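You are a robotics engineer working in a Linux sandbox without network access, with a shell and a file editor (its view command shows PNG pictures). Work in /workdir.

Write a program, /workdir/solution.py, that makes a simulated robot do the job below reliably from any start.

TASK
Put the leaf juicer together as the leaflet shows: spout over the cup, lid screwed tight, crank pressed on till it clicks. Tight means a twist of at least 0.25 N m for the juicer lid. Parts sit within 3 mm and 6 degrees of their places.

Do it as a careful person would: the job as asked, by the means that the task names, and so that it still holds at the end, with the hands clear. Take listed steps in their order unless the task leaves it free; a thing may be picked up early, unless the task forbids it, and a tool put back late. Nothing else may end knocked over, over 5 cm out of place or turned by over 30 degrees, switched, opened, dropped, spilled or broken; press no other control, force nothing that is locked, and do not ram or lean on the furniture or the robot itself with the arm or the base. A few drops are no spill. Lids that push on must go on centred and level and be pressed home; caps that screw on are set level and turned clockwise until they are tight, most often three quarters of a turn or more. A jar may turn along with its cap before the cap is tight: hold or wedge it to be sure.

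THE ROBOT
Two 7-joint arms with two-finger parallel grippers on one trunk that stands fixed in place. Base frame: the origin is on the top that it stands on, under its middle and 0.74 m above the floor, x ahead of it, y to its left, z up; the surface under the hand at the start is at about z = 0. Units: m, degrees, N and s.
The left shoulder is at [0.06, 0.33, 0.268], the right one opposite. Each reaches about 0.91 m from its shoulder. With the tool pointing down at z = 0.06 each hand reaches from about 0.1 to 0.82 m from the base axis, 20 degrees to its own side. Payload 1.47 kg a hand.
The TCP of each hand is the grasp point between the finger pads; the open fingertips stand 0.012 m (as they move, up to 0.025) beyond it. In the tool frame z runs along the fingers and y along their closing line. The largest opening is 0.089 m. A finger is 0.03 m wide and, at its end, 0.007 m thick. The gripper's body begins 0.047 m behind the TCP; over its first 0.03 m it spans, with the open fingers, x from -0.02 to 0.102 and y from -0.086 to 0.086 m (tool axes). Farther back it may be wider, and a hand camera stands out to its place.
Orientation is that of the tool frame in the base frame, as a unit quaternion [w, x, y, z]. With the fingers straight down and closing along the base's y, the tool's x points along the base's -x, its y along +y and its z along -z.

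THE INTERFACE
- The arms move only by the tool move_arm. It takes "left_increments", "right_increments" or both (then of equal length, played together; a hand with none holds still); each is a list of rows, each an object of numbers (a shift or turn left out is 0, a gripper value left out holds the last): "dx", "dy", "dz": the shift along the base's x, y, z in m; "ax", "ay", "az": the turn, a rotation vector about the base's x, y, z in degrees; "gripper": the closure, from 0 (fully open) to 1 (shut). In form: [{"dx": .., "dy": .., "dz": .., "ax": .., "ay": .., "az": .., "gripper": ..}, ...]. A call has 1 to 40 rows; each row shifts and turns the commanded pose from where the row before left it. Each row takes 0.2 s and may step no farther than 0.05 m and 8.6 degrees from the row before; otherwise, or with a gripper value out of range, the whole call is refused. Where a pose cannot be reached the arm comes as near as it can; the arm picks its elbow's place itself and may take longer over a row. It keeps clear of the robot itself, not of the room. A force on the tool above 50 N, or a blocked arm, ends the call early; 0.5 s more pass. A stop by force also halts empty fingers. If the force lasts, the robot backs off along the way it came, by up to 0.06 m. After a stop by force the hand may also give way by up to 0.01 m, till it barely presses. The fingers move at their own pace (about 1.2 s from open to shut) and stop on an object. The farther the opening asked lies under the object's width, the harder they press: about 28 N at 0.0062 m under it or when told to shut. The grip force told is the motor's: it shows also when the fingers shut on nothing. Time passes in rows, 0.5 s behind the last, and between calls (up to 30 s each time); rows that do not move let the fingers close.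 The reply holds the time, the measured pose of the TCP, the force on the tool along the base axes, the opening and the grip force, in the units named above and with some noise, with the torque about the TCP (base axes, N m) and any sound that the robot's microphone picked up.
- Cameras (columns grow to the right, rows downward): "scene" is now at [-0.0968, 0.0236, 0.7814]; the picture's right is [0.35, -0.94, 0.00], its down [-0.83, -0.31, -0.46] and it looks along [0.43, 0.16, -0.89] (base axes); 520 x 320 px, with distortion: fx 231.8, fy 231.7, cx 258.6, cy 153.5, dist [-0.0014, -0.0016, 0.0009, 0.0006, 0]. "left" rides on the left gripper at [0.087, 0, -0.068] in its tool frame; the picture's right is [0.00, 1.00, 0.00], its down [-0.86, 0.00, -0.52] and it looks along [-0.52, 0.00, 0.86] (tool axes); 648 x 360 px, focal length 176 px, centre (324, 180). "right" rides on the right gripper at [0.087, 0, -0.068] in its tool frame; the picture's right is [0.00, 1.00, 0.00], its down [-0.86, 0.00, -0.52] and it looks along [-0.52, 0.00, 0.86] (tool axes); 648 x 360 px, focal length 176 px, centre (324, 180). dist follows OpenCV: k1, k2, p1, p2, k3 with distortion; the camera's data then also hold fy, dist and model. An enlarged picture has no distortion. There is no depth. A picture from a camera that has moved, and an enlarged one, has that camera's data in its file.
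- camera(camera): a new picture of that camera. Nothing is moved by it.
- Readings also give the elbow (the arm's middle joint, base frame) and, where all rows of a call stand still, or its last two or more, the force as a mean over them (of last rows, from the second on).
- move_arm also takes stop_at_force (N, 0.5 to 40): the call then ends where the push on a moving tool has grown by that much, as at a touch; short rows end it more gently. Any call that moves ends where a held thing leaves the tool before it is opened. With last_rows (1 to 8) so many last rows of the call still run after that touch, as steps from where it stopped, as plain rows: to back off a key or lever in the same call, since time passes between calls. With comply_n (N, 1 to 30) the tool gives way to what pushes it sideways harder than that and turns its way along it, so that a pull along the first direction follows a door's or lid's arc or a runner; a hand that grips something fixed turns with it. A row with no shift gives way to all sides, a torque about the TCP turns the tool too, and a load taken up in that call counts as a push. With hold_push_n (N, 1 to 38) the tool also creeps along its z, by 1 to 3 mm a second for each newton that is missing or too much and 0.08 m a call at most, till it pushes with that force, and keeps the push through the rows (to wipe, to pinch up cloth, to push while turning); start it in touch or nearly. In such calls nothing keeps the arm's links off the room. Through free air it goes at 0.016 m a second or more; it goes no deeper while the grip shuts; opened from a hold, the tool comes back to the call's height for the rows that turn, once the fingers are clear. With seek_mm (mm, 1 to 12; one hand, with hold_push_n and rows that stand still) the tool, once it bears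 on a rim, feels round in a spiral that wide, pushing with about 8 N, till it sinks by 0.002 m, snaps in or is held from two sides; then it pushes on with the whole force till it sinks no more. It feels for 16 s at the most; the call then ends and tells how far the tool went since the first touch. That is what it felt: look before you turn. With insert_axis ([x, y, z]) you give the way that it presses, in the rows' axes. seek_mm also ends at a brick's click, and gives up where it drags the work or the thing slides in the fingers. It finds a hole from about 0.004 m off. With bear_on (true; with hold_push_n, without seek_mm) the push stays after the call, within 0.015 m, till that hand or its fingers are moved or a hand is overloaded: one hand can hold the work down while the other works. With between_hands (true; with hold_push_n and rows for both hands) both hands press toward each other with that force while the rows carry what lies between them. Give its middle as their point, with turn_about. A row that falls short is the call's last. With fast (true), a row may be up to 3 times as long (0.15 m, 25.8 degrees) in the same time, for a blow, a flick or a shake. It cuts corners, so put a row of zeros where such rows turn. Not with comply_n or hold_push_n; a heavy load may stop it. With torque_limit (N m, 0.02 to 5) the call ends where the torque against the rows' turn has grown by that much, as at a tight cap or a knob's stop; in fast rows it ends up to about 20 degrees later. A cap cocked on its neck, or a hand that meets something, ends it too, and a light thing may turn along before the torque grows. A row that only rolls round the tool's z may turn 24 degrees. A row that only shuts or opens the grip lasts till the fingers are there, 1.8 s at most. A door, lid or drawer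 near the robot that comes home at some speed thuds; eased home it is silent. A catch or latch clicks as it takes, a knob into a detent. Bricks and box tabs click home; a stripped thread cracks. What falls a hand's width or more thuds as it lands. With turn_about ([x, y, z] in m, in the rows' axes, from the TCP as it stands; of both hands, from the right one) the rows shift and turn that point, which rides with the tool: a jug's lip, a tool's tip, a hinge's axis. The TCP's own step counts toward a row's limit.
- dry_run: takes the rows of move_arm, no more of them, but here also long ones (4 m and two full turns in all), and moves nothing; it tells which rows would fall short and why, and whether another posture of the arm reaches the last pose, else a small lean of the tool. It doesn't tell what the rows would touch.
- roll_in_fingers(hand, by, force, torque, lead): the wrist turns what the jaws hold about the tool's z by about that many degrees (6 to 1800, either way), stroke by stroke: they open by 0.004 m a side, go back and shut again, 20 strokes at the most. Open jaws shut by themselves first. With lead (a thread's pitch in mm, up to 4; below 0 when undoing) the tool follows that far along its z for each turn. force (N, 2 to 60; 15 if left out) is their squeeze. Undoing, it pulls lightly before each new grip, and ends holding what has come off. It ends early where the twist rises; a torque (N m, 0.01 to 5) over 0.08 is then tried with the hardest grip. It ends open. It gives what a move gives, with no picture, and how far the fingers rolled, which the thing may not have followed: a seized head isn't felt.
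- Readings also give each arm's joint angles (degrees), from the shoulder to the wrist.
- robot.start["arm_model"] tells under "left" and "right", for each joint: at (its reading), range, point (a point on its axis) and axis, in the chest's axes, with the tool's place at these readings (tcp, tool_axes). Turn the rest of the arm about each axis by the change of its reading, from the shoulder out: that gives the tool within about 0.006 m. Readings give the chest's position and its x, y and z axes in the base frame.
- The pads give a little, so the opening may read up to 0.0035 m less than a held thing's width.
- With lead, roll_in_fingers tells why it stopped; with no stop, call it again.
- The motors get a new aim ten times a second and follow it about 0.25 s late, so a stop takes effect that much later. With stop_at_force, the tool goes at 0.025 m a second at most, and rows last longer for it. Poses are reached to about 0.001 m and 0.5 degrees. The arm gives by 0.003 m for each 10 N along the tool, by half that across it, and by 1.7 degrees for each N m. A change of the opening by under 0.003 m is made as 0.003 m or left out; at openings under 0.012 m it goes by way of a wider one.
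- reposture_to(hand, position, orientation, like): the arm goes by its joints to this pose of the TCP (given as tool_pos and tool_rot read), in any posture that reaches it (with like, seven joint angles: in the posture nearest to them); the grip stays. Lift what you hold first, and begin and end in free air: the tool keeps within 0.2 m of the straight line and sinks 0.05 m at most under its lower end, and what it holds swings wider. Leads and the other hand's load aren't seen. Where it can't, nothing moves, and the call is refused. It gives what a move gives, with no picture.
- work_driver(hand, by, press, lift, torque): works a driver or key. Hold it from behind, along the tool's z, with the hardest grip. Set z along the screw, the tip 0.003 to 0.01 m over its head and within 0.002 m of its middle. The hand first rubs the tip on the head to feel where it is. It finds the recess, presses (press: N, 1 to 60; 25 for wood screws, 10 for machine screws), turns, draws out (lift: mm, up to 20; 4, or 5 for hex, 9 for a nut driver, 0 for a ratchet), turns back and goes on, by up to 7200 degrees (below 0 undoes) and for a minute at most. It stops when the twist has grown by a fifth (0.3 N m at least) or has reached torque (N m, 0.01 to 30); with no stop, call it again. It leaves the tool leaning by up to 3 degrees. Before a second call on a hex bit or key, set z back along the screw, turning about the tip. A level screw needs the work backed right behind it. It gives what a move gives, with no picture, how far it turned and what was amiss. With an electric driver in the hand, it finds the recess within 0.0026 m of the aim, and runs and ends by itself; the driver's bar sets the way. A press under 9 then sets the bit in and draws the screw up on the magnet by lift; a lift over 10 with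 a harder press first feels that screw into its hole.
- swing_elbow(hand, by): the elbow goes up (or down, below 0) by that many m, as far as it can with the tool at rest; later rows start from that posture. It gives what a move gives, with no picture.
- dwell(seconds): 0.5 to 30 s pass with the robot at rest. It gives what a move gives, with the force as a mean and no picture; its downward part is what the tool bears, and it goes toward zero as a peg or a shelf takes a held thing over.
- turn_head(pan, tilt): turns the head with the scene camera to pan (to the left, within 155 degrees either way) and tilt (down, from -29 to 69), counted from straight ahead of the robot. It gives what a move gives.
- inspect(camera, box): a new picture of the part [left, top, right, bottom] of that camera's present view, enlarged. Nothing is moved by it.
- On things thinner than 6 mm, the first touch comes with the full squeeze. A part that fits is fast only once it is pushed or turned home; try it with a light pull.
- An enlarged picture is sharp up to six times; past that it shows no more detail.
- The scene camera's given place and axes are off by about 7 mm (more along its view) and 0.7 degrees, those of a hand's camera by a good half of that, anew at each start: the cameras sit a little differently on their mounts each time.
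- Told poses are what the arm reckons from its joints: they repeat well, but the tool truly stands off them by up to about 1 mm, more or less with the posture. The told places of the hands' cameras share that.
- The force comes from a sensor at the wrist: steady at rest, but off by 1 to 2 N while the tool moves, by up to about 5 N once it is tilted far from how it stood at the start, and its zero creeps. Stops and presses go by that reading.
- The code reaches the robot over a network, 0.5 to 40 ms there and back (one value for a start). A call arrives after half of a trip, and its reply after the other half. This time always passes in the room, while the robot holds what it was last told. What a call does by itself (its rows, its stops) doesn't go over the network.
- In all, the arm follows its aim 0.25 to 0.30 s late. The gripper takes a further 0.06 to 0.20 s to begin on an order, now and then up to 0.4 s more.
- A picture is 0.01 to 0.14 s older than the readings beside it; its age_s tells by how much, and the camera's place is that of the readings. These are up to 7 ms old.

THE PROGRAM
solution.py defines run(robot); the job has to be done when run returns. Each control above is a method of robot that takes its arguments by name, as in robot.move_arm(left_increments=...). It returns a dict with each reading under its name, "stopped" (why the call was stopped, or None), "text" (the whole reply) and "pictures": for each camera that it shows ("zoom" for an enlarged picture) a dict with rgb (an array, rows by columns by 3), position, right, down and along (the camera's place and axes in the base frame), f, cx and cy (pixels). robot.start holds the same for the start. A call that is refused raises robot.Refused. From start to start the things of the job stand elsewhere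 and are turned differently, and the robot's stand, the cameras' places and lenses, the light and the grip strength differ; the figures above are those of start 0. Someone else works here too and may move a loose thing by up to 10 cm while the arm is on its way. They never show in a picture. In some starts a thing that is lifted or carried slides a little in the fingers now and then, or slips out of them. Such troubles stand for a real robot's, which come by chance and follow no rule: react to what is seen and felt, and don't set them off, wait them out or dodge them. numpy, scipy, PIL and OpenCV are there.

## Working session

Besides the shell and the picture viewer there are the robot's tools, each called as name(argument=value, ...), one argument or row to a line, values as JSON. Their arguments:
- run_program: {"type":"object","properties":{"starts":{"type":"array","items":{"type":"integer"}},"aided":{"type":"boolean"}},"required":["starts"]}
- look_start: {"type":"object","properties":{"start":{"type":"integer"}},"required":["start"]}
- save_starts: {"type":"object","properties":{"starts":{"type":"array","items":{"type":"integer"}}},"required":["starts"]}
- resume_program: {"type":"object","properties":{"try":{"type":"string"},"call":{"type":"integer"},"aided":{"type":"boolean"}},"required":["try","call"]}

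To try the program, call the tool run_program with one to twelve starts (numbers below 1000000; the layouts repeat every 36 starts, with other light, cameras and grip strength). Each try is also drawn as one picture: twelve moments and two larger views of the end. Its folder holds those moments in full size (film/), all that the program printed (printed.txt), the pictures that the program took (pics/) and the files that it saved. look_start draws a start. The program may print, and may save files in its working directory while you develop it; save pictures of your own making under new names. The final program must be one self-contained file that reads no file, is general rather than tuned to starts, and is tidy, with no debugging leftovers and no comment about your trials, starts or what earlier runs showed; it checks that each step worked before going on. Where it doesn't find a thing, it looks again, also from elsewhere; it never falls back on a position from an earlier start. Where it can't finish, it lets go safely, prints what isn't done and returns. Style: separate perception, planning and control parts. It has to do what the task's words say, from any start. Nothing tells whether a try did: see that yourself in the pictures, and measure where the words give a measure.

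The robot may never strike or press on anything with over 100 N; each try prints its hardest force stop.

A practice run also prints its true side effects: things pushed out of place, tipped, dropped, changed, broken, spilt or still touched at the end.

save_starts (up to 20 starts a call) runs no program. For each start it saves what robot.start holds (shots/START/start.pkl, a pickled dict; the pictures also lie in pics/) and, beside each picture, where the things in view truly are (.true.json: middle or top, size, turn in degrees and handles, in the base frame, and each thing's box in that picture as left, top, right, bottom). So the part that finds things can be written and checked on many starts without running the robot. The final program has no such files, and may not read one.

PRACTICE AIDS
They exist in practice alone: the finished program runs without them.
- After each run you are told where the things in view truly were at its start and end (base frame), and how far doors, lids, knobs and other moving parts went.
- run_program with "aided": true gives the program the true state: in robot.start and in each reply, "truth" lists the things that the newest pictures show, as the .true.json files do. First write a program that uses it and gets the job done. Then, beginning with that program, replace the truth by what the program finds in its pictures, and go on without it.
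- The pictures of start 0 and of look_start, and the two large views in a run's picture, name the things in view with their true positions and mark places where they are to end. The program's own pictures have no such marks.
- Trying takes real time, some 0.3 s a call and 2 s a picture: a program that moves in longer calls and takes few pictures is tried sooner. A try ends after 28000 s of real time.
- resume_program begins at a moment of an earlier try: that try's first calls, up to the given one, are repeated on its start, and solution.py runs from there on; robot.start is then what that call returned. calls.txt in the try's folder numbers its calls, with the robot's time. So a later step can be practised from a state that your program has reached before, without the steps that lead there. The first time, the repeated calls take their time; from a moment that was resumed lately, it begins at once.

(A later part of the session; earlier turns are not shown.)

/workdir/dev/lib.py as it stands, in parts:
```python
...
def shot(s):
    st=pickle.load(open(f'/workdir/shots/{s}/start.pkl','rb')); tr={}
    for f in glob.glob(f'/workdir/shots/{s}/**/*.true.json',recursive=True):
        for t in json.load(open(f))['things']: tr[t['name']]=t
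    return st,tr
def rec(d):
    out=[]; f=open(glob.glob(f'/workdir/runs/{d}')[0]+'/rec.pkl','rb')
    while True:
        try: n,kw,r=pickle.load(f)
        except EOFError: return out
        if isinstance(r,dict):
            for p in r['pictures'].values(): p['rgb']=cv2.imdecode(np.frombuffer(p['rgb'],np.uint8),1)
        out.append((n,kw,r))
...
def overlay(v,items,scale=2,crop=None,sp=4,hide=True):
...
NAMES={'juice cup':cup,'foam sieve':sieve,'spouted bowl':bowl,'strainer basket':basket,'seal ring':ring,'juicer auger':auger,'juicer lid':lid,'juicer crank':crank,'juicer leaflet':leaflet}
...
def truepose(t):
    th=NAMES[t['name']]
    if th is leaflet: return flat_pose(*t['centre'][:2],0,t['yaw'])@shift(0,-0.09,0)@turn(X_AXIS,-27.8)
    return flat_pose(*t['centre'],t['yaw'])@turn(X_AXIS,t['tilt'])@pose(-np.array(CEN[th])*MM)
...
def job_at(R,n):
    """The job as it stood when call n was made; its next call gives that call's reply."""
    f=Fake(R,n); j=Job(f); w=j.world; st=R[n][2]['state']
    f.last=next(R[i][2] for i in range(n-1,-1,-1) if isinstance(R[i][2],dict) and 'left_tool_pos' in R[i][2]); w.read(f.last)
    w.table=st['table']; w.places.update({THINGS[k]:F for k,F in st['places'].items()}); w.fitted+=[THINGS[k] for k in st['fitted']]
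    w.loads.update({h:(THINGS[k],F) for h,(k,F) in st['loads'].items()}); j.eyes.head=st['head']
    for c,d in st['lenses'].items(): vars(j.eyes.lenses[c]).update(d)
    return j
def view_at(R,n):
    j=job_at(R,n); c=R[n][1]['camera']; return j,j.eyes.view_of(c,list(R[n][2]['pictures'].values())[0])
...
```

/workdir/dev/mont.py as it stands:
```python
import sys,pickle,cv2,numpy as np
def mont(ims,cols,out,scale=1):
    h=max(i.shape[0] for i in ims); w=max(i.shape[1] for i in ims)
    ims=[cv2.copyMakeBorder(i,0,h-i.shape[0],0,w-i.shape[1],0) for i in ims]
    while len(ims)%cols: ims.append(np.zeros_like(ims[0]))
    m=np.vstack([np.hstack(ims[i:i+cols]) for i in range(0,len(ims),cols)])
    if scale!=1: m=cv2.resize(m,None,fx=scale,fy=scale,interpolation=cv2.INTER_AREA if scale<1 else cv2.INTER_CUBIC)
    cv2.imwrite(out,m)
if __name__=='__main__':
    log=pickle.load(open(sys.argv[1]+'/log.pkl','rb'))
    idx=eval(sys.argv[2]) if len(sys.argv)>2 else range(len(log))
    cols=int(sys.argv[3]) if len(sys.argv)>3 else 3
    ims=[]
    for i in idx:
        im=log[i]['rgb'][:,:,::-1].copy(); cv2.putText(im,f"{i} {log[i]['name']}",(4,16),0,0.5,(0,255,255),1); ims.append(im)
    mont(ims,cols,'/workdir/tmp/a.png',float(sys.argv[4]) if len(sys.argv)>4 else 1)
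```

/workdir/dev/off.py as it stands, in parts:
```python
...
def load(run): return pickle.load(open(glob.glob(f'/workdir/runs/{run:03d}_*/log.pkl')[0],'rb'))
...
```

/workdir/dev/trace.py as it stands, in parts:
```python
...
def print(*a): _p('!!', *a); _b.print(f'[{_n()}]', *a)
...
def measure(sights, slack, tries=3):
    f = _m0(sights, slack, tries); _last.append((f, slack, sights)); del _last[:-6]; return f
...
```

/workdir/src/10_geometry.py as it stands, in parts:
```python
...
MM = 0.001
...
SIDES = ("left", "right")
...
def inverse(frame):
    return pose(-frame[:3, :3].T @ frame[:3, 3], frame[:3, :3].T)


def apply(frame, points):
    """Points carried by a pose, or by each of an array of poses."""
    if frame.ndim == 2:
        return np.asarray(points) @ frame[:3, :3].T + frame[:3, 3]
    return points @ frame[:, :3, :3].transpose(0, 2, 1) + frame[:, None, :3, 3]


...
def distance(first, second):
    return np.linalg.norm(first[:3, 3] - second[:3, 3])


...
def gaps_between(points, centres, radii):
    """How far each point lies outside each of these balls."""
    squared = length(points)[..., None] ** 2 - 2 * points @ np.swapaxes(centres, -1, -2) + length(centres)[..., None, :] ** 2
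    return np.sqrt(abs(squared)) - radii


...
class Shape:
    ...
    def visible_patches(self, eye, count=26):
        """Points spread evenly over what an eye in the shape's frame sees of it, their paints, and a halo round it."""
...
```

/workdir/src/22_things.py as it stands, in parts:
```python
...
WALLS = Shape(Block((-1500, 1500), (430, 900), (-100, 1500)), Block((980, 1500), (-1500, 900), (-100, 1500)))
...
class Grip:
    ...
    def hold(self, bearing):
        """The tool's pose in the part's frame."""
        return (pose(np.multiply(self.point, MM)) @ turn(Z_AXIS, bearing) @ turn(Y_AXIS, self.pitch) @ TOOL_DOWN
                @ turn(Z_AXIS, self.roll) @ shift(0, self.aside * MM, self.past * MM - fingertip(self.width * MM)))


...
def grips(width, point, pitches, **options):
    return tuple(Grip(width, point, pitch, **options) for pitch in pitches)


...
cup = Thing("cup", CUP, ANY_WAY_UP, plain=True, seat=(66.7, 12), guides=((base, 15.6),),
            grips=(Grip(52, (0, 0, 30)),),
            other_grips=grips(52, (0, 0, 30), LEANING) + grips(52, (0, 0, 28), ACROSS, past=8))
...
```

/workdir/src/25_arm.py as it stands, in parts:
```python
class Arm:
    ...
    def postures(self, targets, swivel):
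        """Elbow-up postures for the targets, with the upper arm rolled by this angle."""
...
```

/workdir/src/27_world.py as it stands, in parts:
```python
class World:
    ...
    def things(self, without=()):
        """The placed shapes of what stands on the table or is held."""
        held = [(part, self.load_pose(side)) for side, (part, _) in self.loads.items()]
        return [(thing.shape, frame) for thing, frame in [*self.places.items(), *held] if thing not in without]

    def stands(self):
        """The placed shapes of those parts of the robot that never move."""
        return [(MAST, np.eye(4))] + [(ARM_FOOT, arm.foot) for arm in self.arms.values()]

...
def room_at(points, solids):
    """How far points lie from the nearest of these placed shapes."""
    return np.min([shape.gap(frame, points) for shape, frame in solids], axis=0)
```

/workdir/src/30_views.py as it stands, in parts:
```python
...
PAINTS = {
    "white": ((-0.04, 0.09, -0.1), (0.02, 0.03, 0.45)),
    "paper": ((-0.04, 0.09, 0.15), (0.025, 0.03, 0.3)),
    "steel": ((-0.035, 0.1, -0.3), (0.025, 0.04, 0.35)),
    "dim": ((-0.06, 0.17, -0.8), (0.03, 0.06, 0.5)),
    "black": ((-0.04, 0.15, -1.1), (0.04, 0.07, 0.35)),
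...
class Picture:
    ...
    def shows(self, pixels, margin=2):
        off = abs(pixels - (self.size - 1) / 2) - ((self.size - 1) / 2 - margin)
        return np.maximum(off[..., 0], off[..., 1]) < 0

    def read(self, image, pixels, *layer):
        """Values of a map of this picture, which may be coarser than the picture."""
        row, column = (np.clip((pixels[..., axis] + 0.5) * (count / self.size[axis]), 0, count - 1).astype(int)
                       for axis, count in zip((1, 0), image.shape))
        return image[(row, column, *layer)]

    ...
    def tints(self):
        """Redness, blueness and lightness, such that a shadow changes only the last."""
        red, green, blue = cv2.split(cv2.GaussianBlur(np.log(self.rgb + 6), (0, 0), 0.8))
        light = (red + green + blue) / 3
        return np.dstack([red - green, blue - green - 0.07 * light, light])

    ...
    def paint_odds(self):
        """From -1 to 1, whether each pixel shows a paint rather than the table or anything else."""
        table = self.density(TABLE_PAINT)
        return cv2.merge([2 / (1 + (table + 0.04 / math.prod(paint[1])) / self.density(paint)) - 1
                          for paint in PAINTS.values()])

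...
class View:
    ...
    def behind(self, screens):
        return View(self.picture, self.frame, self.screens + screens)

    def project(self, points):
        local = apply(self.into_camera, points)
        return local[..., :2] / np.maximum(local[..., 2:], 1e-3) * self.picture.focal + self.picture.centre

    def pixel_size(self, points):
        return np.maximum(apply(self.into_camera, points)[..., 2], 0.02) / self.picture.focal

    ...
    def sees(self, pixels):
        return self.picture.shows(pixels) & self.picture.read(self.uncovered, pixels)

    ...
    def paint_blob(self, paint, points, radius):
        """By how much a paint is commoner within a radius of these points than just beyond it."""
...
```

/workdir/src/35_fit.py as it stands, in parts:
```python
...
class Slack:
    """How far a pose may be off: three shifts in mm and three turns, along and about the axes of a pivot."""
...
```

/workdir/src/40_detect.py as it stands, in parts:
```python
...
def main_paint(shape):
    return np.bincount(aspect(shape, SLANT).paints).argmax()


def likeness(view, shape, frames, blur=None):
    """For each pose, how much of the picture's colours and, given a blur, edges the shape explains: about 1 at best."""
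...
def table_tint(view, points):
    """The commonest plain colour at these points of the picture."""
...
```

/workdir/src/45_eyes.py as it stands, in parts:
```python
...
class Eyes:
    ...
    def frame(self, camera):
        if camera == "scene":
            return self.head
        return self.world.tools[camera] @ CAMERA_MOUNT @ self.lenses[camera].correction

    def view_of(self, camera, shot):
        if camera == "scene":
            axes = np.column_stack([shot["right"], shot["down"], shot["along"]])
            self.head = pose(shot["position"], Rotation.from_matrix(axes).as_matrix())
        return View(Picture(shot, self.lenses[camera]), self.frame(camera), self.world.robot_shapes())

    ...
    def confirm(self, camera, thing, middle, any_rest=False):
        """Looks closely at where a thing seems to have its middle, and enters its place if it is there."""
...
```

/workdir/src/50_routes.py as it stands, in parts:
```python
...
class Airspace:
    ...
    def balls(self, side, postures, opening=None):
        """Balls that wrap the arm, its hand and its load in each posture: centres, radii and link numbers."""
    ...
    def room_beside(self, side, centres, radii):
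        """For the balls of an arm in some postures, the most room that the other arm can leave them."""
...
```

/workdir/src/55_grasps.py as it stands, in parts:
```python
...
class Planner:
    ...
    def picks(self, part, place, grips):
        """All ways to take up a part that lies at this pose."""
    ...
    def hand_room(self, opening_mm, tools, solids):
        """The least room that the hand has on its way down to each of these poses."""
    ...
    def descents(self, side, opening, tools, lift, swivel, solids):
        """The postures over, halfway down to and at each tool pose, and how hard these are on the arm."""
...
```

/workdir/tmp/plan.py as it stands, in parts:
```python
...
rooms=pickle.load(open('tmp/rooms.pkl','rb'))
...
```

View /workdir/tmp/m.png

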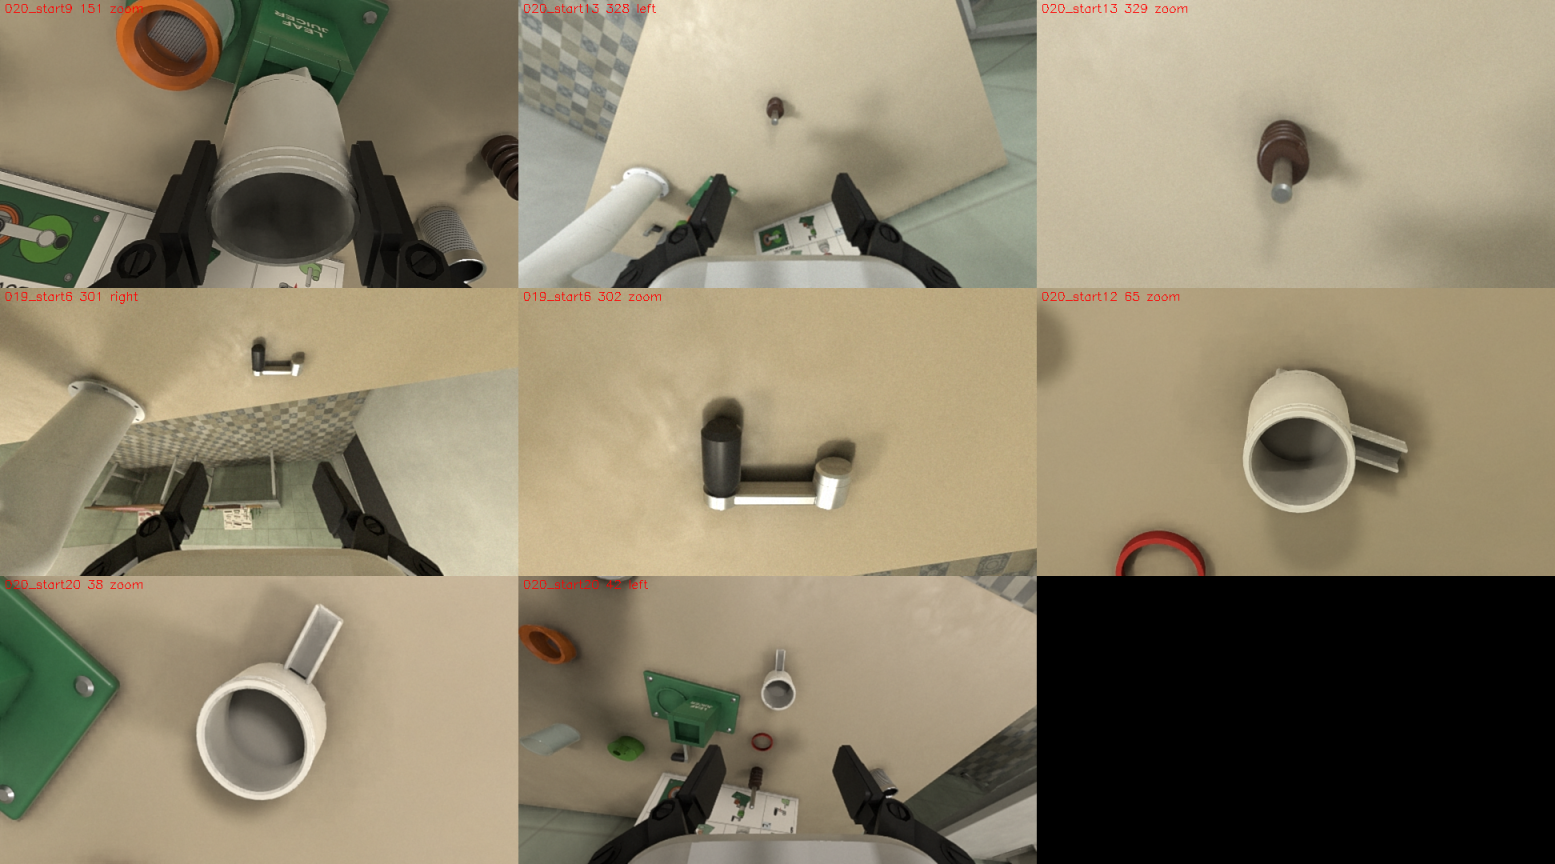

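```bash
cd /workdir && cat > tmp/col.py <<'E'
exec(open('/workdir/dev/lib.py').read())
out=[]
for d in sorted(glob.glob('runs/019_*')+glob.glob('runs/020_*')):
    d=d[5:]; s=int(d.split('start')[1]); R=rec(d); st,tr=shot(s); tp={NAMES[k]:truepose(t) for k,t in tr.items() if k in NAMES}
    j=None
    for n,(c,k,r) in enumerate(R):
        if c not in('camera','inspect') or k['camera']=='scene' or n<20 or r['state']['table'] is None or r['state']['lenses'][k['camera']]['table_tint'] is None: continue
        if r['state']['loads'] or n>330: continue
        if j is None: j=job_at(R,n)
        w=j.world; S=r['state']; w.read(next(R[i][2] for i in range(n-1,-1,-1) if isinstance(R[i][2],dict) and 'left_tool_pos' in R[i][2]))
        for cc,dd in S['lenses'].items(): vars(j.eyes.lenses[cc]).update(dd)
        v=j.eyes.view_of(k['camera'],list(r['pictures'].values())[0]); P=v.picture
        for th,F in tp.items():
            if th is leaflet or th.name in S['fitted']: continue
            m=apply(F,th.shape.middle); px=v.pixel_size(m)
            if px>1.0*MM or not P.shows(v.project(m),20): continue
            vv=v.behind([(o.shape,G) for o,G in tp.items() if o is not th and o.name not in S['fitted']])
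            f=measure([(vv,th.shape)],Slack(F,(1,1,0.5),(0.2,0.2,1)),0)
            if f.in_view<0.8 or f.agreement<0.45: continue
            pts,pa,halo=th.shape.visible_patches(apply(inverse(f.frame),v.eye),40)
            uv=v.project(apply(f.frame,pts)); ok=vv.sees(uv); T=P.read(P.tints,uv)
            huv=v.project(apply(f.frame,halo)); H=np.median(P.read(P.tints,huv[P.shows(huv)]),0)
            out.append(dict(run=d,n=n,cam=k['camera'],part=th.name,T=T[ok],paint=pa[ok],local=H,tint=P.lens.table_tint.copy(),agr=f.agreement,like=likeness(vv,th.shape,f.frame[None])[0],like1=likeness(vv,th.shape,f.frame[None],1)[0],F=f.frame,rgb=np.median(P.read(P.rgb,huv[P.shows(huv)]),0)))
pickle.dump(out,open('tmp/col.pkl','wb')); print(len(out))
E
time python3 tmp/col.py && python3 - <<'E'
import pickle,numpy as np,collections
np.set_printoptions(precision=3,suppress=True,linewidth=170)
D=pickle.load(open('/workdir/tmp/col.pkl','rb'))
G=collections.defaultdict(list)
for d in D:
    for p in set(d['paint']):
        if (d['paint']==p).sum()>15:
            T=d['T'][d['paint']==p]; G[d['part'],p].append(np.r_[np.median(T,0)-d['tint'],np.median(T,0)-d['local'],T.std(0),d['like']])
for k,v in sorted(G.items()):
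    v=np.array(v); print(k,len(v),'global',np.median(v[:,:3],0),v[:,:3].std(0),'local',np.median(v[:,3:6],0),v[:,3:6].std(0),'within',np.median(v[:,6:9],0),'like',np.quantile(v[:,9],[0,.1,.5]))
L=np.array([d['local']-d['tint'] for d in D]); print(np.median(L,0),L.std(0))
T=np.array([d['tint'] for d in D]); print(np.quantile(T,[0,.1,.5,.9,1],axis=0))
E
```

```text
325
('auger', np.str_('brown')) 38 global [ 0.16   0.052 -1.129] [0.031 0.014 0.145] local [ 0.152  0.044 -0.965] [0.03  0.012 0.133] within [0.059 0.041 0.258] like [-0.015  0.151  0.211]
('auger', np.str_('steel')) 38 global [ 0.009  0.039 -0.44 ] [0.013 0.021 0.111] local [ 0.005  0.032 -0.302] [0.013 0.02  0.147] within [0.052 0.042 0.289] like [-0.015  0.151  0.211]
('basket', np.str_('dim')) 25 global [-0.079  0.205 -0.871] [0.009 0.025 0.369] local [-0.08   0.181 -0.714] [0.01  0.029 0.399] within [0.014 0.031 0.35 ] like [0.065 0.225 0.414]
('basket', np.str_('steel')) 26 global [-0.036  0.077 -0.296] [0.008 0.018 0.185] local [-0.033  0.059 -0.069] [0.008 0.021 0.213] within [0.026 0.039 0.188] like [0.065 0.226 0.405]
('bowl', np.str_('white')) 94 global [-0.042  0.092 -0.32 ] [0.006 0.015 0.237] local [-0.044  0.089 -0.136] [0.007 0.016 0.166] within [0.014 0.033 0.478] like [-0.224  0.143  0.421]
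('crank', np.str_('black')) 20 global [-0.057  0.189 -1.098] [0.006 0.014 0.129] local [-0.061  0.174 -0.943] [0.009 0.017 0.139] within [0.031 0.055 0.277] like [-0.108  0.004  0.189]
('crank', np.str_('steel')) 20 global [-0.041  0.081 -0.127] [0.019 0.027 0.124] local [-0.047  0.067 -0.014] [0.019 0.025 0.154] within [0.037 0.051 0.399] like [-0.108  0.004  0.189]
('cup', np.str_('glass')) 33 global [-0.083  0.08  -0.08 ] [0.008 0.011 0.109] local [-0.083  0.074 -0.06 ] [0.008 0.011 0.144] within [0.019 0.023 0.072] like [0.288 0.466 0.635]
('lid', np.str_('lime')) 28 global [-0.485 -0.582 -0.486] [0.056 0.113 0.223] local [-0.476 -0.584 -0.25 ] [0.06  0.106 0.186] within [0.105 0.164 0.472] like [-0.273  0.081  0.501]
('seal ring', np.str_('red')) 40 global [ 0.973  0.094 -0.769] [0.092 0.015 0.284] local [ 0.954  0.071 -0.533] [0.086 0.016 0.21 ] within [0.173 0.031 0.367] like [-0.148  0.173  0.39 ]
('sieve', np.str_('orange')) 46 global [ 0.525 -0.555 -0.643] [0.009 0.083 0.189] local [ 0.504 -0.564 -0.304] [0.01  0.08  0.195] within [0.069 0.223 0.255] like [-0.073  0.117  0.273]
('sieve', np.str_('steel')) 46 global [ 0.014  0.149 -0.742] [0.073 0.051 0.243] local [-0.012  0.144 -0.449] [0.075 0.054 0.238] within [0.159 0.118 0.269] like [-0.073  0.117  0.273]
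[ 0.003  0.009 -0.161] [0.011 0.013 0.177]
[[ 0.014 -0.648  4.565]
 [ 0.05  -0.608  4.753]
 [ 0.092 -0.54   4.957]
 [ 0.107 -0.512  5.186]
 [ 0.2   -0.493  5.305]]
real	1m11.382s
user	1m9.449s
sys	0m0.657s
```

```bash
cd /workdir && cat > tmp/c2.py <<'E'
exec(open('/workdir/dev/lib.py').read())
ims=[]
for d,n,th in (('020_start13',329,auger),('019_start6',302,crank),('020_start12',65,bowl),('020_start20',38,bowl)):
    R=rec(d); j,v=view_at(R,n); st,tr=shot(int(d.split('start')[1])); F={NAMES[k]:truepose(t) for k,t in tr.items() if k in NAMES}[th]
    f=measure([(v,th.shape)],Slack(F,(2,2,0.5),(0.2,0.2,1))); P=v.picture
    print(d,th.name,f.agreement,likeness(v,th.shape,f.frame[None]),likeness(v,th.shape,f.frame[None],1),P.lens.table_tint, 'blob',v.paint_blob(main_paint(th.shape),apply(f.frame,th.shape.middle)[None],0.6*th.shape.radius),list(PAINTS)[main_paint(th.shape)])
    print('  bg',np.median(P.tints.reshape(-1,3),0)-P.lens.table_tint)
    ims.append(cv2.resize(overlay(v,[(th.shape,f.frame)],1),(648,360)))
    for p in sorted({s.paint for s in th.shape.solids})[:2]*(2 if th is bowl else 1):
        o=P.paint_odds[...,list(PAINTS).index(p)]; im=cv2.resize(np.dstack([(o*127+128).astype(np.uint8)]*3),(648,360)); cv2.putText(im,p,(5,15),0,0.5,(0,0,255),1); ims.append(im)
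mont(ims,3,'tmp/m.png',0.7)
E
python3 tmp/c2.py
```

```text
020_start13 auger 0.7495651369456893 [0.27] [0.56] [ 0.05 -0.52  5.19] blob [0.18] brown
  bg [-0.    0.01  0.03]
019_start6 crank 0.7321670739541081 [0.04] [0.4] [ 0.1  -0.61  5.12] blob [0.08] steel
  bg [-0.  0.  0.]
020_start12 bowl 0.8495863983637831 [0.61] [0.8] [ 0.09 -0.59  5.02] blob [0.49] white
  bg [ 0.   -0.   -0.03]
020_start20 bowl 0.8366634639844285 [0.63] [0.83] [ 0.09 -0.53  4.98] blob [0.44] white
  bg [-0.   -0.01  0.11]
```

View /workdir/tmp/m.png

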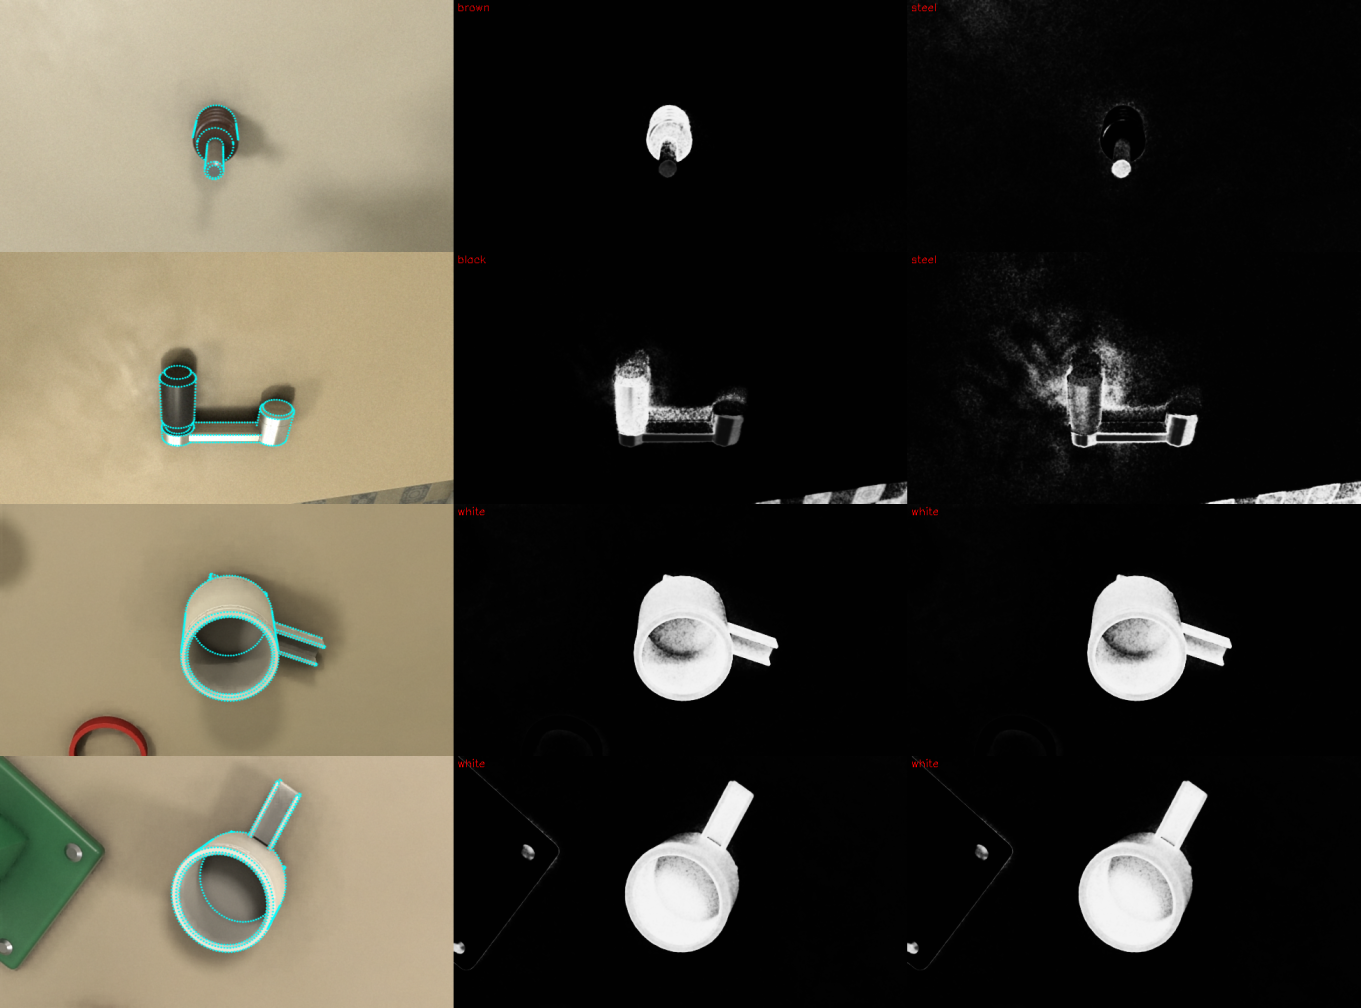

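```bash
cd /workdir && dev/t 020_start12 28 45; echo; dev/t 020_start20 28 38; echo; dev/t 020_start9 28 135 | grep bowl;  dev/t 020_start18 28 200 | grep -E "bowl" | grep -v load; dev/t 020_start19 28 170 | grep -E "bowl" | grep -v load; dev/t 020_start15 384 420; dev/t 019_start6 354 532 | grep -E "True|plan" | head -8
```

```text
[28] leaflet [443.4  23.4   2.2] yaw -137 tilt 27.8 table [400.1 156.   -0. ] yaw -135 tilt 0.0
[29] confirm scene base True [324.4 272.5   0. ] yaw -135 tilt 0.0 (0.80 0.62 v1.0)
[30] confirm scene sieve True [251.3  16.9   0. ] yaw 180 tilt 0.0 (0.93 0.52 v1.0)
[31] confirm scene seal ring True [499.5 268.1   0. ] yaw -157 tilt 0.0 (0.98 0.74 v1.0) (0.98 0.75 v1.0) (0.46 0.33 v1.0)
[32] confirm scene bowl True [137.6 -11.3   0. ] yaw 5 tilt 0.0 (0.53 0.51 v1.0) (0.52 0.51 v1.0) (0.54 0.51 v0.9)
[33] confirm scene basket True [457.7 440.5   0. ] yaw -143 tilt 0.0 (0.74 0.79 v1.0)
[34] confirm scene crank True [437.4 199.2  11. ] yaw -141 tilt 90.0 (0.77 0.53 v1.0)
[35] confirm left lid True [232.7 333.3   0. ] yaw -98 tilt 0.0 (0.87 0.88 v1.0) (0.62 0.68 v1.0) (0.63 0.66 v1.0)
[36] confirm left auger True [335.7 373.5   0. ] yaw 113 tilt 0.0 (0.89 0.39 v1.0)
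[37] confirm left cup False [631.4 341.4  26. ] 
[39]   go right 1 [ 50.  23.   0.  64.  -0.  92. -65.] off 0
[43]   go left 1 [-90.  -7.   0. 103.   0.  84. 135.] off 2
[44]   go right 1 [ 90.  -7.   0. 103.  -0.  84. 135.] off 5

[28] leaflet [575.1 152.3   2.2] yaw -138 tilt 27.8 table [395.5 160.    0. ] yaw -137 tilt 0.0
[29] confirm scene base True [318.1 268.1   0. ] yaw -135 tilt 0.0 (0.76 0.59 v1.0)
[30] confirm scene lid True [303.2  24.5   0. ] yaw -69 tilt 0.0 (0.88 0.83 v1.0) (0.65 0.64 v1.0) (0.68 0.58 v1.0)
[31] confirm scene sieve True [108.2 134.2   0. ] yaw -151 tilt 0.0 (0.94 0.55 v1.0)
[32] confirm scene seal ring True [449.3 317.9   0. ] yaw -151 tilt 0.0 (0.98 0.80 v1.0)
[33] confirm scene bowl True [199.1 -65.    0. ] yaw -48 tilt 0.0 (0.47 0.36 v1.0) (0.44 0.30 v1.0) (0.41 0.32 v1.0)
[34] confirm scene cup False [717.9 547.5  26. ] 
[35] confirm scene basket True [710.9 543.4   0. ] yaw -147 tilt 0.0 (0.59 0.67 v1.0)
[36] confirm scene crank True [352.9 170.6  11. ] yaw -41 tilt 90.0 (0.68 0.41 v1.0)
[37] confirm left auger True [544.1 252.2   0. ] yaw 137 tilt 0.0 (0.84 0.46 v1.0)
[38] confirm left cup True [353.6 425.8   0. ] yaw 136 tilt 0.0 (0.40 0.52 v1.0)
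[38] plan cup left pitch 0 seat cost 1.7 (0.0 0.9) 0.1s

[33] confirm scene bowl True [ 448.4 -212.1    0. ] yaw -23 tilt 0.0 (0.85 0.72 v1.0) (0.75 0.62 v1.0) (0.73 0.59 v1.0)
[118] plan bowl right pitch 0 seat cost 0.6 (0.0 0.1) 0.1s
[124] confirm right bowl True [ 453.1 -205.9    0. ] yaw 31 tilt 0.0 (0.75 0.45 v1.0) (0.74 0.46 v1.0) (0.72 0.43 v1.0)
[124] plan bowl right pitch 0 seat cost 0.4 (0.0 0.1) 0.1s
[132]   locate bowl agr 0.65 v1.0 d [0.1 0.3 1.5] [-0.1 -0.2  1. ] [ 453.2 -205.6    1.5] yaw 32 tilt 0.2
[30] confirm scene bowl False [319.2 664.1  35. ] (0.08 0.07 v0.9)
[36] confirm left bowl True [414.3 378.9   0. ] yaw -132 tilt 0.0 (0.66 0.66 v1.0) (0.70 0.67 v0.9) (0.63 0.63 v1.0)
[117] plan bowl left pitch 0 seat cost 1.8 (0.0 0.0) 0.1s
[125] confirm left bowl True [414.1 377.2   0. ] yaw -130 tilt 0.0 (0.69 0.60 v1.0) (0.66 0.55 v1.0) (0.68 0.54 v1.0)
[125] plan bowl left pitch 0 seat cost 0.2 (0.0 0.0) 0.1s
[133]   locate bowl agr 0.64 v1.0 d [ 0.5 -0.2  0.2] [-0.2 -0.2  1.2] [414.6 377.    0.2] yaw -129 tilt 0.3
[178] !! Trouble: the bowl doesn't go onto the base.
[186] plan bowl left pitch 0 seat cost 2.8 (0.4 1.5) 0.1s
[191] confirm left bowl True [414.4 377.8   0. ] yaw -134 tilt 0.0 (0.66 0.67 v1.0) (0.63 0.61 v1.0) (0.61 0.60 v1.0)
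[191] plan bowl left pitch 0 seat cost 2.0 (0.1 1.7) 0.1s
[199]   locate bowl agr 0.62 v1.0 d [-0.2 -0.1  0.5] [-0.1  0.3 -4.9] [414.1 377.7   0.5] yaw -139 tilt 0.3
[34] confirm scene bowl True [ 79.9 145.1   0. ] yaw -137 tilt 0.0 (0.86 0.79 v1.0) (0.70 0.67 v1.0) (0.74 0.62 v1.0)
[150] plan bowl right pitch 0 seat cost 1.1 (0.0 0.0) 0.1s
[159] confirm right bowl True [ 89.7 145.7   0. ] yaw -149 tilt 0.0 (0.72 0.61 v1.0) (0.78 0.54 v1.0) (0.68 0.53 v1.0)
[159] plan bowl right pitch 0 seat cost 0.5 (0.0 0.0) 0.1s
[167]   locate bowl agr 0.67 v1.0 d [-0.7  0.9  0.1] [-0.6 -0.5  0.2] [ 89.  146.6   0.1] yaw -149 tilt 0.7
[384]    reply move_arm {} ["right joints allow a turn about the tool's z of: [160.0, -200.0]", 'stopped in row 8 (right hand): the held thing left the tool; the commanded pose is now the measured one
[384] !! Trouble: the crank slipped out of the fingers.
[388]   go right 1 [ 90. -34.   0. 126.   0.  88. 135.] off 5
[389]   go left 1 [  50.  -52.    0.  135.   -0.   97. -135.] off 0
[392] confirm left crank True [216.2 206.1  11. ] yaw -126 tilt 90.0 (0.75 0.40 v1.0) (0.73 0.60 v1.0) (0.43 0.29 v1.0)
[392] plan crank right pitch 65 stage [390.  212.3   0. ] yaw -90 tilt 0.0 cost 6.4 (0.4 1.1) 0.5s
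[394]   go left 1 [  10.  -52.    0.  135.   -0.   97. -135.] off 2
[395]   go right 1 [ 63.   1.   0. 122.  30.  57.  82.] off 1
[398] confirm right crank False [214.1 167.5  11. ] 
[398] !! Trouble: the crank isn't where it was.
[400]   go right 1 [ 50.  -7.   0. 103.   0.  84.  65.] off 2
[401]   go left 1 [  50.  -52.    0.  135.   -0.   97. -135.] off 0
[404] confirm left crank True [216.4 206.3  11. ] yaw -126 tilt 90.0 (0.71 0.54 v1.0) (0.41 0.27 v1.0)
[404] plan crank right pitch 65 stage [390.  212.3   0. ] yaw -90 tilt 0.0 cost 6.2 (0.4 1.1) 0.6s
[406]   go left 1 [  10.  -52.    0.  135.   -0.   97. -135.] off 2
[407]   go right 1 [ 63.   2.   0. 122.  30.  57.  82.] off 9
[410] confirm right crank False [214.3 167.6  11. ] 
[410] !! Trouble: the crank isn't where it was.
[412]   go right 1 [ 50.  -7.   0. 103.   0.  84.  65.] off 4
[413]   go left 1 [  50.  -52.    0.  135.   -0.   97. -135.] off 0
[416] confirm left crank True [216.2 206.3  11. ] yaw -126 tilt 90.0 (0.71 0.51 v1.0) (0.37 0.26 v1.0)
[416] plan crank right pitch 65 stage [390.  212.3   0. ] yaw -90 tilt 0.0 cost 6.2 (0.4 1.1) 0.6s
[418]   go left 1 [  10.  -52.    0.  135.   -0.   97. -135.] off 2
[419]   go right 1 [ 63.   1.   0. 122.  30.  57.  82.] off 11
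[379] confirm right crank True [ 341.8 -612.4   11. ] yaw 123 tilt 90.0 (0.68 0.47 v1.0)
[379] plan crank right pitch 65 stage [ 506.9 -187.3    0. ] yaw -150 tilt 0.0 cost 6.2 (0.4 1.1) 0.3s
[410] confirm right crank True [ 340.9 -612.1   11. ] yaw 123 tilt 90.0 (0.65 0.51 v1.0)
[410] plan crank right pitch 65 stage [ 506.9 -187.3    0. ] yaw -150 tilt 0.0 cost 6.6 (0.4 1.1) 0.3s
[416] confirm right crank True [ 343.  -612.8   11. ] yaw 123 tilt 90.0 (0.73 0.40 v1.0)
[416] plan crank right pitch 65 stage [ 506.9 -187.3    0. ] yaw -150 tilt 0.0 cost 5.7 (0.4 1.1) 0.4s
[438] plan crank right pitch 0 seat cost 1.0 (0.0 0.0) 0.1s
[449] confirm right crank True [ 505.4 -187.2    0. ] yaw -150 tilt 0.0 (0.90 0.61 v1.0)
```

```bash
cd /workdir && cat tmp/d4.py; cat tmp/plan.py; cat > tmp/d5.py <<'E'
exec(open('/workdir/dev/lib.py').read())
R=rec('019_start1'); j=job_at(R,45); w=j.world; j.eyes.confirm('right',cup,np.array([.167,-.451,.026]))
print(np.degrees(w.arms['right'].limits))
for g in cup.grips+cup.other_grips[:2]:
    p=j.planner.picks(cup,w.places[cup],(g,)); print(g.pitch,[(m.side,round(m.cost,1)) for m in p])
g=cup.grips[0]
for tag,place in (('pick',w.places[cup]),('seat',w.places[base]@cup.seat_pose)):
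  tools=np.array([place@g.hold(b) for b in range(0,360,30)])
  solids=w.things(without=[cup])+[(WALLS,w.table)]
  print(tag,'hand',j.planner.hand_room(68,tools,solids)*1000)
  for side in SIDES:
    arm=w.arms[side]
    for sw in (0,35,-35,70,-70):
        ps,st=j.planner.descents(side,0.068,tools,0.15,sw,solids)
        c,r,l=j.airspace.balls(side,ps.reshape(-1,7),0.068); b=l<8
        large=[(s,f) for s,f in solids if s.radius>0.1]
        ro=j.airspace.rooms(c[:,b],r[b],l[b],large).reshape(3,len(tools),-1).min(0)
        k=np.argmax(ro.min(1))
        print(side,sw,'strain',st.min().round(1),'rooms',ro[k]*1000,'top',j.airspace.rooms(c[:12],r,l,large).min(1).max()*1000//1,'beside',j.airspace.room_beside(side,c,r).reshape(3,-1).min(0).max()*1000//1,np.degrees(ps[2,k]).round(), distance(arm.tools(ps[2,k][None])[0],tools[k]).round(4))
E
python3 tmp/d5.py
```

```text
import sys; sys.argv=['x','()']
exec(open('/workdir/tmp/plan.py').read().split("if __name__")[0])
for s,part in ((3,cup),(4,ring),(11,crank),(12,lid),(13,crank),(14,crank),(15,basket),(28,lid),(31,crank)):
    w=world_for(s); A=Airspace(w); P=Planner(w,A)
    for q in PARTS[:PARTS.index(part)]: w.places[q]=w.places[base]@q.seat_pose; w.fitted.append(q)
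    F=w.places[part]; c=apply(F,part.shape.middle)
    print(s,part.name,c,'yaw',round(yaw_of(F)),'r',[round(np.linalg.norm(c[:2]-a.shoulder[:2]),2) for a in w.arms.values()],'base',w.places[base][:2,3],'gaps',{t.name[:4]:round(float(t.shape.gap(G,c)),3) for t,G in w.places.items() if t is not part and t.shape.gap(G,c)<0.13},'stands',room_at(c,w.stands()).round(3),'wall',WALLS.gap(w.table,c).round(2))
    pk=P.picks(part,F); print('    picks',sorted([(m.side,m.grip.pitch,round(float(m.cost),1)) for m in pk],key=lambda x:x[2])[:5])
    for g in part.grips:
        T=F@np.array([g.hold(b) for b in g.bearings]); h=handy(T)
        if h.any(): print('    room',g.pitch,(P.hand_room(g.width+g.spare,T[h],w.things(without=[part])+[(WALLS,w.table)])*1000).round())
exec(open('/workdir/dev/lib.py').read())
rooms=pickle.load(open('tmp/rooms.pkl','rb'))
def world_for(s):
    st,tr=shot(s); w=World(st); F,LF,B=rooms.get(s+36,rooms[s])
    if s==0: LF=None; B=rooms[0][2]
    if s in (18,30,34): return None
    if s==5: B=rooms[5][2]; LF=rooms[5][1]
    w.table=F; w.places[leaflet]=truepose(tr['juicer leaflet']) if 'juicer leaflet' in tr else LF; w.places[base]=B
    for n,t in tr.items():
        if 'leaflet' not in n: w.places[NAMES[n]]=truepose(t)
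    return w
def simulate(s,verbose=False):
    w=world_for(s)
    if w is None: return
    A=Airspace(w); P=Planner(w,A); log=[]; t0=time.time()
    class L:
        def __call__(self,c,hand=None,like=None,**k):
            w.postures[hand]=np.radians(like); w.tools[hand]=w.arms[hand].tools(w.postures[hand][None])[0]; legs.append(hand[0]); return {'stopped':None}
    M=Motion(L(),w,A); M.check_load=lambda s:None
    for part in PARTS:
        if part not in w.places: log.append(part.name+'?'); w.places[part]=w.places[base]@part.seat_pose; w.fitted.append(part); continue
        for k in range(8):
            legs=[]
            try:
                m=P.next_move(part); w.openings[m.side]=WIDEST
                try: M.travel(m.side,m.pick.postures,m.drop.postures)
                except NoWay: P.spoilt.append((m.side,m.pick.tool)); log.append('noway'); continue
                w.loads[m.side]=(part,inverse(m.hold)); del w.places[part]; w.openings[m.side]=m.grip.width*MM
                M.travel(m.side,m.drop.postures); del w.loads[m.side]; w.places[part]=m.target
                log.append(f"{part.name[:3]}{'' if m.seats else '*%d'%m.grip.pitch}:{''.join(legs)} {m.pick.cost:.1f}/{m.drop.cost:.1f}")
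                if m.seats: break
            except Trouble as e:
                log.append(f'{part.name} FAIL {e}'); w.loads.clear(); w.places[part]=w.places[base]@part.seat_pose; break
        w.fitted.append(part)
    print(s,f'{time.time()-t0:.0f}s',' | '.join(log),flush=True)
if __name__=='__main__':
    for s in eval(sys.argv[1]): simulate(s)
[[-175. -116. -175.   -3. -175.  -95. -175.]
 [ 175.  118.  175.  181.  175.  178.  175.]]
0 []
25 [('left', np.float64(5.3)), ('left', np.float64(5.7)), ('right', np.float64(3.0)), ('right', np.float64(2.2)), ('right', np.float64(1.8)), ('right', np.float64(2.2)), ('right', np.float64(1.9)), ('right', np.float64(2.1)), ('right', np.float64(1.7)), ('right', np.float64(1.5)), ('right', np.float64(1.1)), ('right', np.float64(1.4)), ('right', np.float64(2.8)), ('right', np.float64(4.6))]
-25 [('left', np.float64(8.2)), ('left', np.float64(7.2)), ('right', np.float64(2.6)), ('right', np.float64(4.6)), ('right', np.float64(2.5)), ('right', np.float64(1.6)), ('right', np.float64(1.3)), ('right', np.float64(1.1)), ('right', np.float64(1.0)), ('right', np.float64(1.0)), ('right', np.float64(1.1)), ('right', np.float64(1.2)), ('right', np.float64(1.4)), ('right', np.float64(1.7))]
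pick hand [100.   100.   100.     3.29   1.78 100.   100.   100.   100.   100.   100.   100.  ]
left 0 strain inf rooms [216.39  97.58 593.22 -44.35 258.9 ] top -7.0 beside -4.0 [82. 92. -0. -4.  0. 89. 18.] 0.0678
left 35 strain inf rooms [225.12 105.83 586.23 -52.62 260.47] top 0.0 beside -14.0 [ 83.  88.  24.   2. -24.  89.  19.] 0.0699
left -35 strain inf rooms [208.78  98.34 581.06 -40.62 257.21] top -17.0 beside 4.0 [ 81.  88. -24.   2.  24.  89.  17.] 0.0699
left 70 strain inf rooms [208.29  92.96 580.19 -38.21 261.04] top 0.0 beside -2.0 [ 77.  81.  30.  19. -30.  82. -36.] 0.0654
left -70 strain inf rooms [222.32 101.53 594.31 -62.26 256.75] top 0.0 beside -15.0 [ 86.  80. -21.  20.  21.  80.  13.] 0.0622
right 0 strain inf rooms [215.32 107.44 582.07 -18.14  39.08] top 29.0 beside 200.0 [-48. -59.   0. 190.  -0.  49. -74.] 0.0
right 35 strain inf rooms [193.76 101.11 498.56  10.99 -34.63] top -5.0 beside 200.0 [ -87.  -95.   76.  184.   76.   94. -116.] 0.0
right -35 strain inf rooms [215.32 119.97 582.07 -21.14 116.65] top 48.0 beside 200.0 [-10. -95. -76. 184. -76.  94. -32.] 0.0
right 70 strain inf rooms [106.96  19.6  452.76  15.84 -39.42] top 39.0 beside 200.0 [ -91. -125.   89.  183.   88.  125. -120.] 0.0
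right -70 strain inf rooms [215.32 121.75 572.3  -14.16 123.92] top 71.0 beside 200.0 [  -5. -125.  -89.  183.  -88.  125.  -28.] 0.0
seat hand [23.37  5.37 -6.62 -8.3  -6.62  5.37 23.37  5.37 -6.62 -8.3  -6.62  5.37]
left 0 strain inf rooms [136.66  85.64 509.34  30.75 258.92] top 68.0 beside 71.0 [75. 92.  0. -7. -0. 95. 14.] 0.0
left 35 strain inf rooms [136.65  85.64 503.2   49.17 261.05] top 69.0 beside 82.0 [ 59.  65.  36.  51. -34.  72.  56.] 0.0
left -35 strain inf rooms [136.66  85.64 509.34  15.12 257.75] top 67.0 beside 52.0 [ 91.  65. -36.  51.  34.  72.   2.] 0.0
left 70 strain inf rooms [136.65  85.64 488.7   61.14 262.59] top 68.0 beside 82.0 [ 50.  77.  69.  49. -66.  84.  64.] 0.0
left -70 strain inf rooms [136.68  85.63 509.35   7.59 256.84] top 67.0 beside 41.0 [100.  77. -69.  49.  66.  84. -66.] 0.0
right 0 strain inf rooms [136.5   85.56 509.18   0.24  55.92] top 71.0 beside 200.0 [ -6. -51.   0. 185.  -0.  46. -65.] 0.0
right 35 strain inf rooms [136.6   85.55 509.28 -22.94 -18.51] top -13.0 beside 200.0 [ -49.  -81.   68.  179.   68.   82. -138.] 0.0
right -35 strain inf rooms [136.5   85.56 509.18  -2.31 138.53] top 71.0 beside 200.0 [ 38. -81. -68. 179. -68.  82. -22.] 0.0
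right 70 strain inf rooms [108.23  85.56 439.81  -4.91 -23.63] top -5.0 beside 200.0 [ -62. -125.   82.  177.   84.  126. -117.] 0.0
right -70 strain inf rooms [103.2   85.56 448.23  10.93 146.38] top 52.0 beside 200.0 [  51. -125.  -82.  177.  -84.  126.  -12.] 0.0
```

```bash
cd /workdir && dev/t 020_start16 300 345 | grep -E "plan|go "; cat > tmp/d6.py <<'E'
exec(open('/workdir/dev/lib.py').read())
R=rec('020_start16')
for n in (354,356,357,358,359,360,362,363,365):
    c,k,r=R[n]; print(n,c,np.array(r['left_joint angles']),np.array(r['right_joint angles']),k.get('like') and np.round(k['like']))
print(R[357][2]['text'])
j=job_at(R,363); w=j.world; A=j.airspace
for n in (356,357,358,359,363):
    w.read(R[n][2]); cl,rl,ll=A.balls('left',w.postures['left'][None]); cr,rr,lr=A.balls('right',w.postures['right'][None])
    g=gaps_between(cl[0],cr[0],rr)-rl[:,None]; i,k=np.unravel_index(g.argmin(),g.shape); print(n,g.min(),ll[i],lr[k],cl[0,i],cr[0,k], 'stands',(room_at(cr[0],w.stands())-rr)[lr>=4].min())
E
python3 tmp/d6.py
```

```text
[308] plan lid right pitch 0 seat cost 1.8 (0.6 0.3) 0.2s
[311]   go left 2 [-110.   23.    0.   64.    0.   92.   65.] off 4
[313]   go right 2 [ 91.   7.   0. 115.  -0.  57.  58.] off 3
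[316] plan lid right pitch 0 seat cost 0.9 (0.3 0.3) 0.2s
[318]   go right 1 [ 91.   8.   0. 114.  -0.  58.  54.] off 3
[331]   go left 1 [-170.   23.    0.   64.    0.   92.   65.] off 5
[333]   go right 2 [78. 30.  0. 67. -0. 83. 78.] off 1
354 move_arm [-166.6   23.5   -5.    64.3    2.1   92.3   64. ] [77.3 31.8  1.1 82.2 -0.6 66.2 78.7] None
356 move_arm [-166.6   23.5   -5.    64.3    2.1   92.3   64. ] [77.3 31.9  1.1 82.1 -0.7 66.2 78.8] None
357 roll_in_fingers [-166.5   23.5   -5.    64.3    2.1   92.3   64. ] [121.5  54.  -70.1  79.6  50.3  80.5 175.7] None
358 roll_in_fingers [-166.5   23.5   -5.    64.3    2.1   92.3   64. ] [121.2  53.2 -69.1  79.8  49.3  79.9 176.1] None
359 roll_in_fingers [-166.5   23.5   -5.    64.3    2.1   92.3   64. ] [121.1  53.3 -69.2  79.7  49.5  80.  176.2] None
360 move_arm [-166.5   23.5   -5.    64.3    2.1   92.3   64. ] [121.7  54.8 -71.3  79.5  51.5  81.2 175.3] None
362 move_arm [-166.5   23.5   -5.    64.3    2.1   92.3   64. ] [121.6  54.7 -71.4  79.2  51.2  81.6 175.6] None
363 reposture_to [-166.5   23.5   -5.    64.3    2.1   92.3   64. ] [121.6  54.8 -71.4  79.1  51.2  81.6 175.6] [116.  43. -79.  64.  54.  88. 156.]
365 reposture_to [-166.5   23.5   -5.    64.3    2.1   92.3   64. ] [121.5  54.7 -71.3  79.1  51.1  81.6 175.7] [116.  43. -79.  64.  54.  88. 156.]
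clock: 488.0
left_tool_pos: [-0.511, 0.4316, 0.3599]
left_tool_rot: [0.001, -0.463, 0.887, 0.0]
left_ft_force: [0.0, 0.5, 0.1]
left_moment: [-0.08, 0.0, 0.02]
left_opening: 0.0888
left_grasp_force: 0.1
left_joint angles: [-166.5, 23.5, -5.0, 64.3, 2.1, 92.3, 64.0]
left_elbow: [-0.1019, 0.3639, 0.516]
right_tool_pos: [0.1875, 0.275, 0.1714]
right_tool_rot: [0.001, -0.47, 0.883, -0.002]
right_ft_force: [0.3, 0.1, 0.2]
right_moment: [0.02, 0.02, 0.02]
right_opening: 0.06
right_grasp_force: 26.8
right_joint angles: [121.5, 54.0, -70.1, 79.6, 50.3, 80.5, 175.7]
right_elbow: [-0.027, -0.0932, 0.426]
chest position: [0.0001, -0.0001, 0.268]
chest axes: [[1.0, 0.0, 0.0], [0.0, 1.0, 0.0], [0.0, 0.0, 1.0]]
head pan, tilt: [28.7, 62.0]
fingers rolled: 247.0
strokes: 6
stopped: the arm has no room for the strokes
356 0.05114297298596483 2 8 [0.08 0.41 0.27] [0.19 0.34 0.24] stands 0.023272248436628597
357 0.0356978952477177 2 8 [0.08 0.41 0.27] [0.13 0.31 0.23] stands -0.040628662119552336
358 0.036205228673635084 2 8 [0.08 0.41 0.27] [0.13 0.31 0.23] stands -0.03881586985535619
359 0.036186868649804554 2 8 [0.08 0.41 0.27] [0.13 0.31 0.23] stands -0.038387954285167475
363 0.03578414982150334 2 8 [0.08 0.41 0.27] [0.14 0.31 0.24] stands -0.04231475275315827
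```

View /workdir/runs/020_start16/film.png

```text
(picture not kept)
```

```bash
cd /workdir && sed -n '353,360p' runs/020_start16/calls.txt | cut -c1-200; cat > solution.py <<'E'
import numpy as np
def show(tag,r):
    print(tag, r['right_joint angles'], r['right_tool_pos'], r['right_opening'], r['right_moment'], r['right_ft_force'], [l for l in r['text'].split('\n') if not l.startswith(('left_','right_','chest','head'))])
def run(robot):
    show('start',robot.start)
    q0=robot.start['right_joint angles'][6]
    r=robot.move_arm(right_increments=[{'az':20}]*2); show('back',r)
    for k in range(14):
        q=r['right_joint angles'][6]
        r=robot.roll_in_fingers(hand='right',by=80,force=25,torque=0.4,lead=4); show('roll',r)
        if 'torque asked' in r['text']: break
        d=r['right_joint angles'][6]-(q0-40)
        r=robot.move_arm(right_increments=[{'gripper':0.2}]+[{'az':d/5}]*5); show('back',r)
E
```

```text
353 435.4 s move_arm
354 437.3 s move_arm
355 439.8 s move_arm
356 441.4 s move_arm
357 488.0 s roll_in_fingers
358 522.2 s roll_in_fingers
359 566.0 s roll_in_fingers
360 567.1 s move_arm
```

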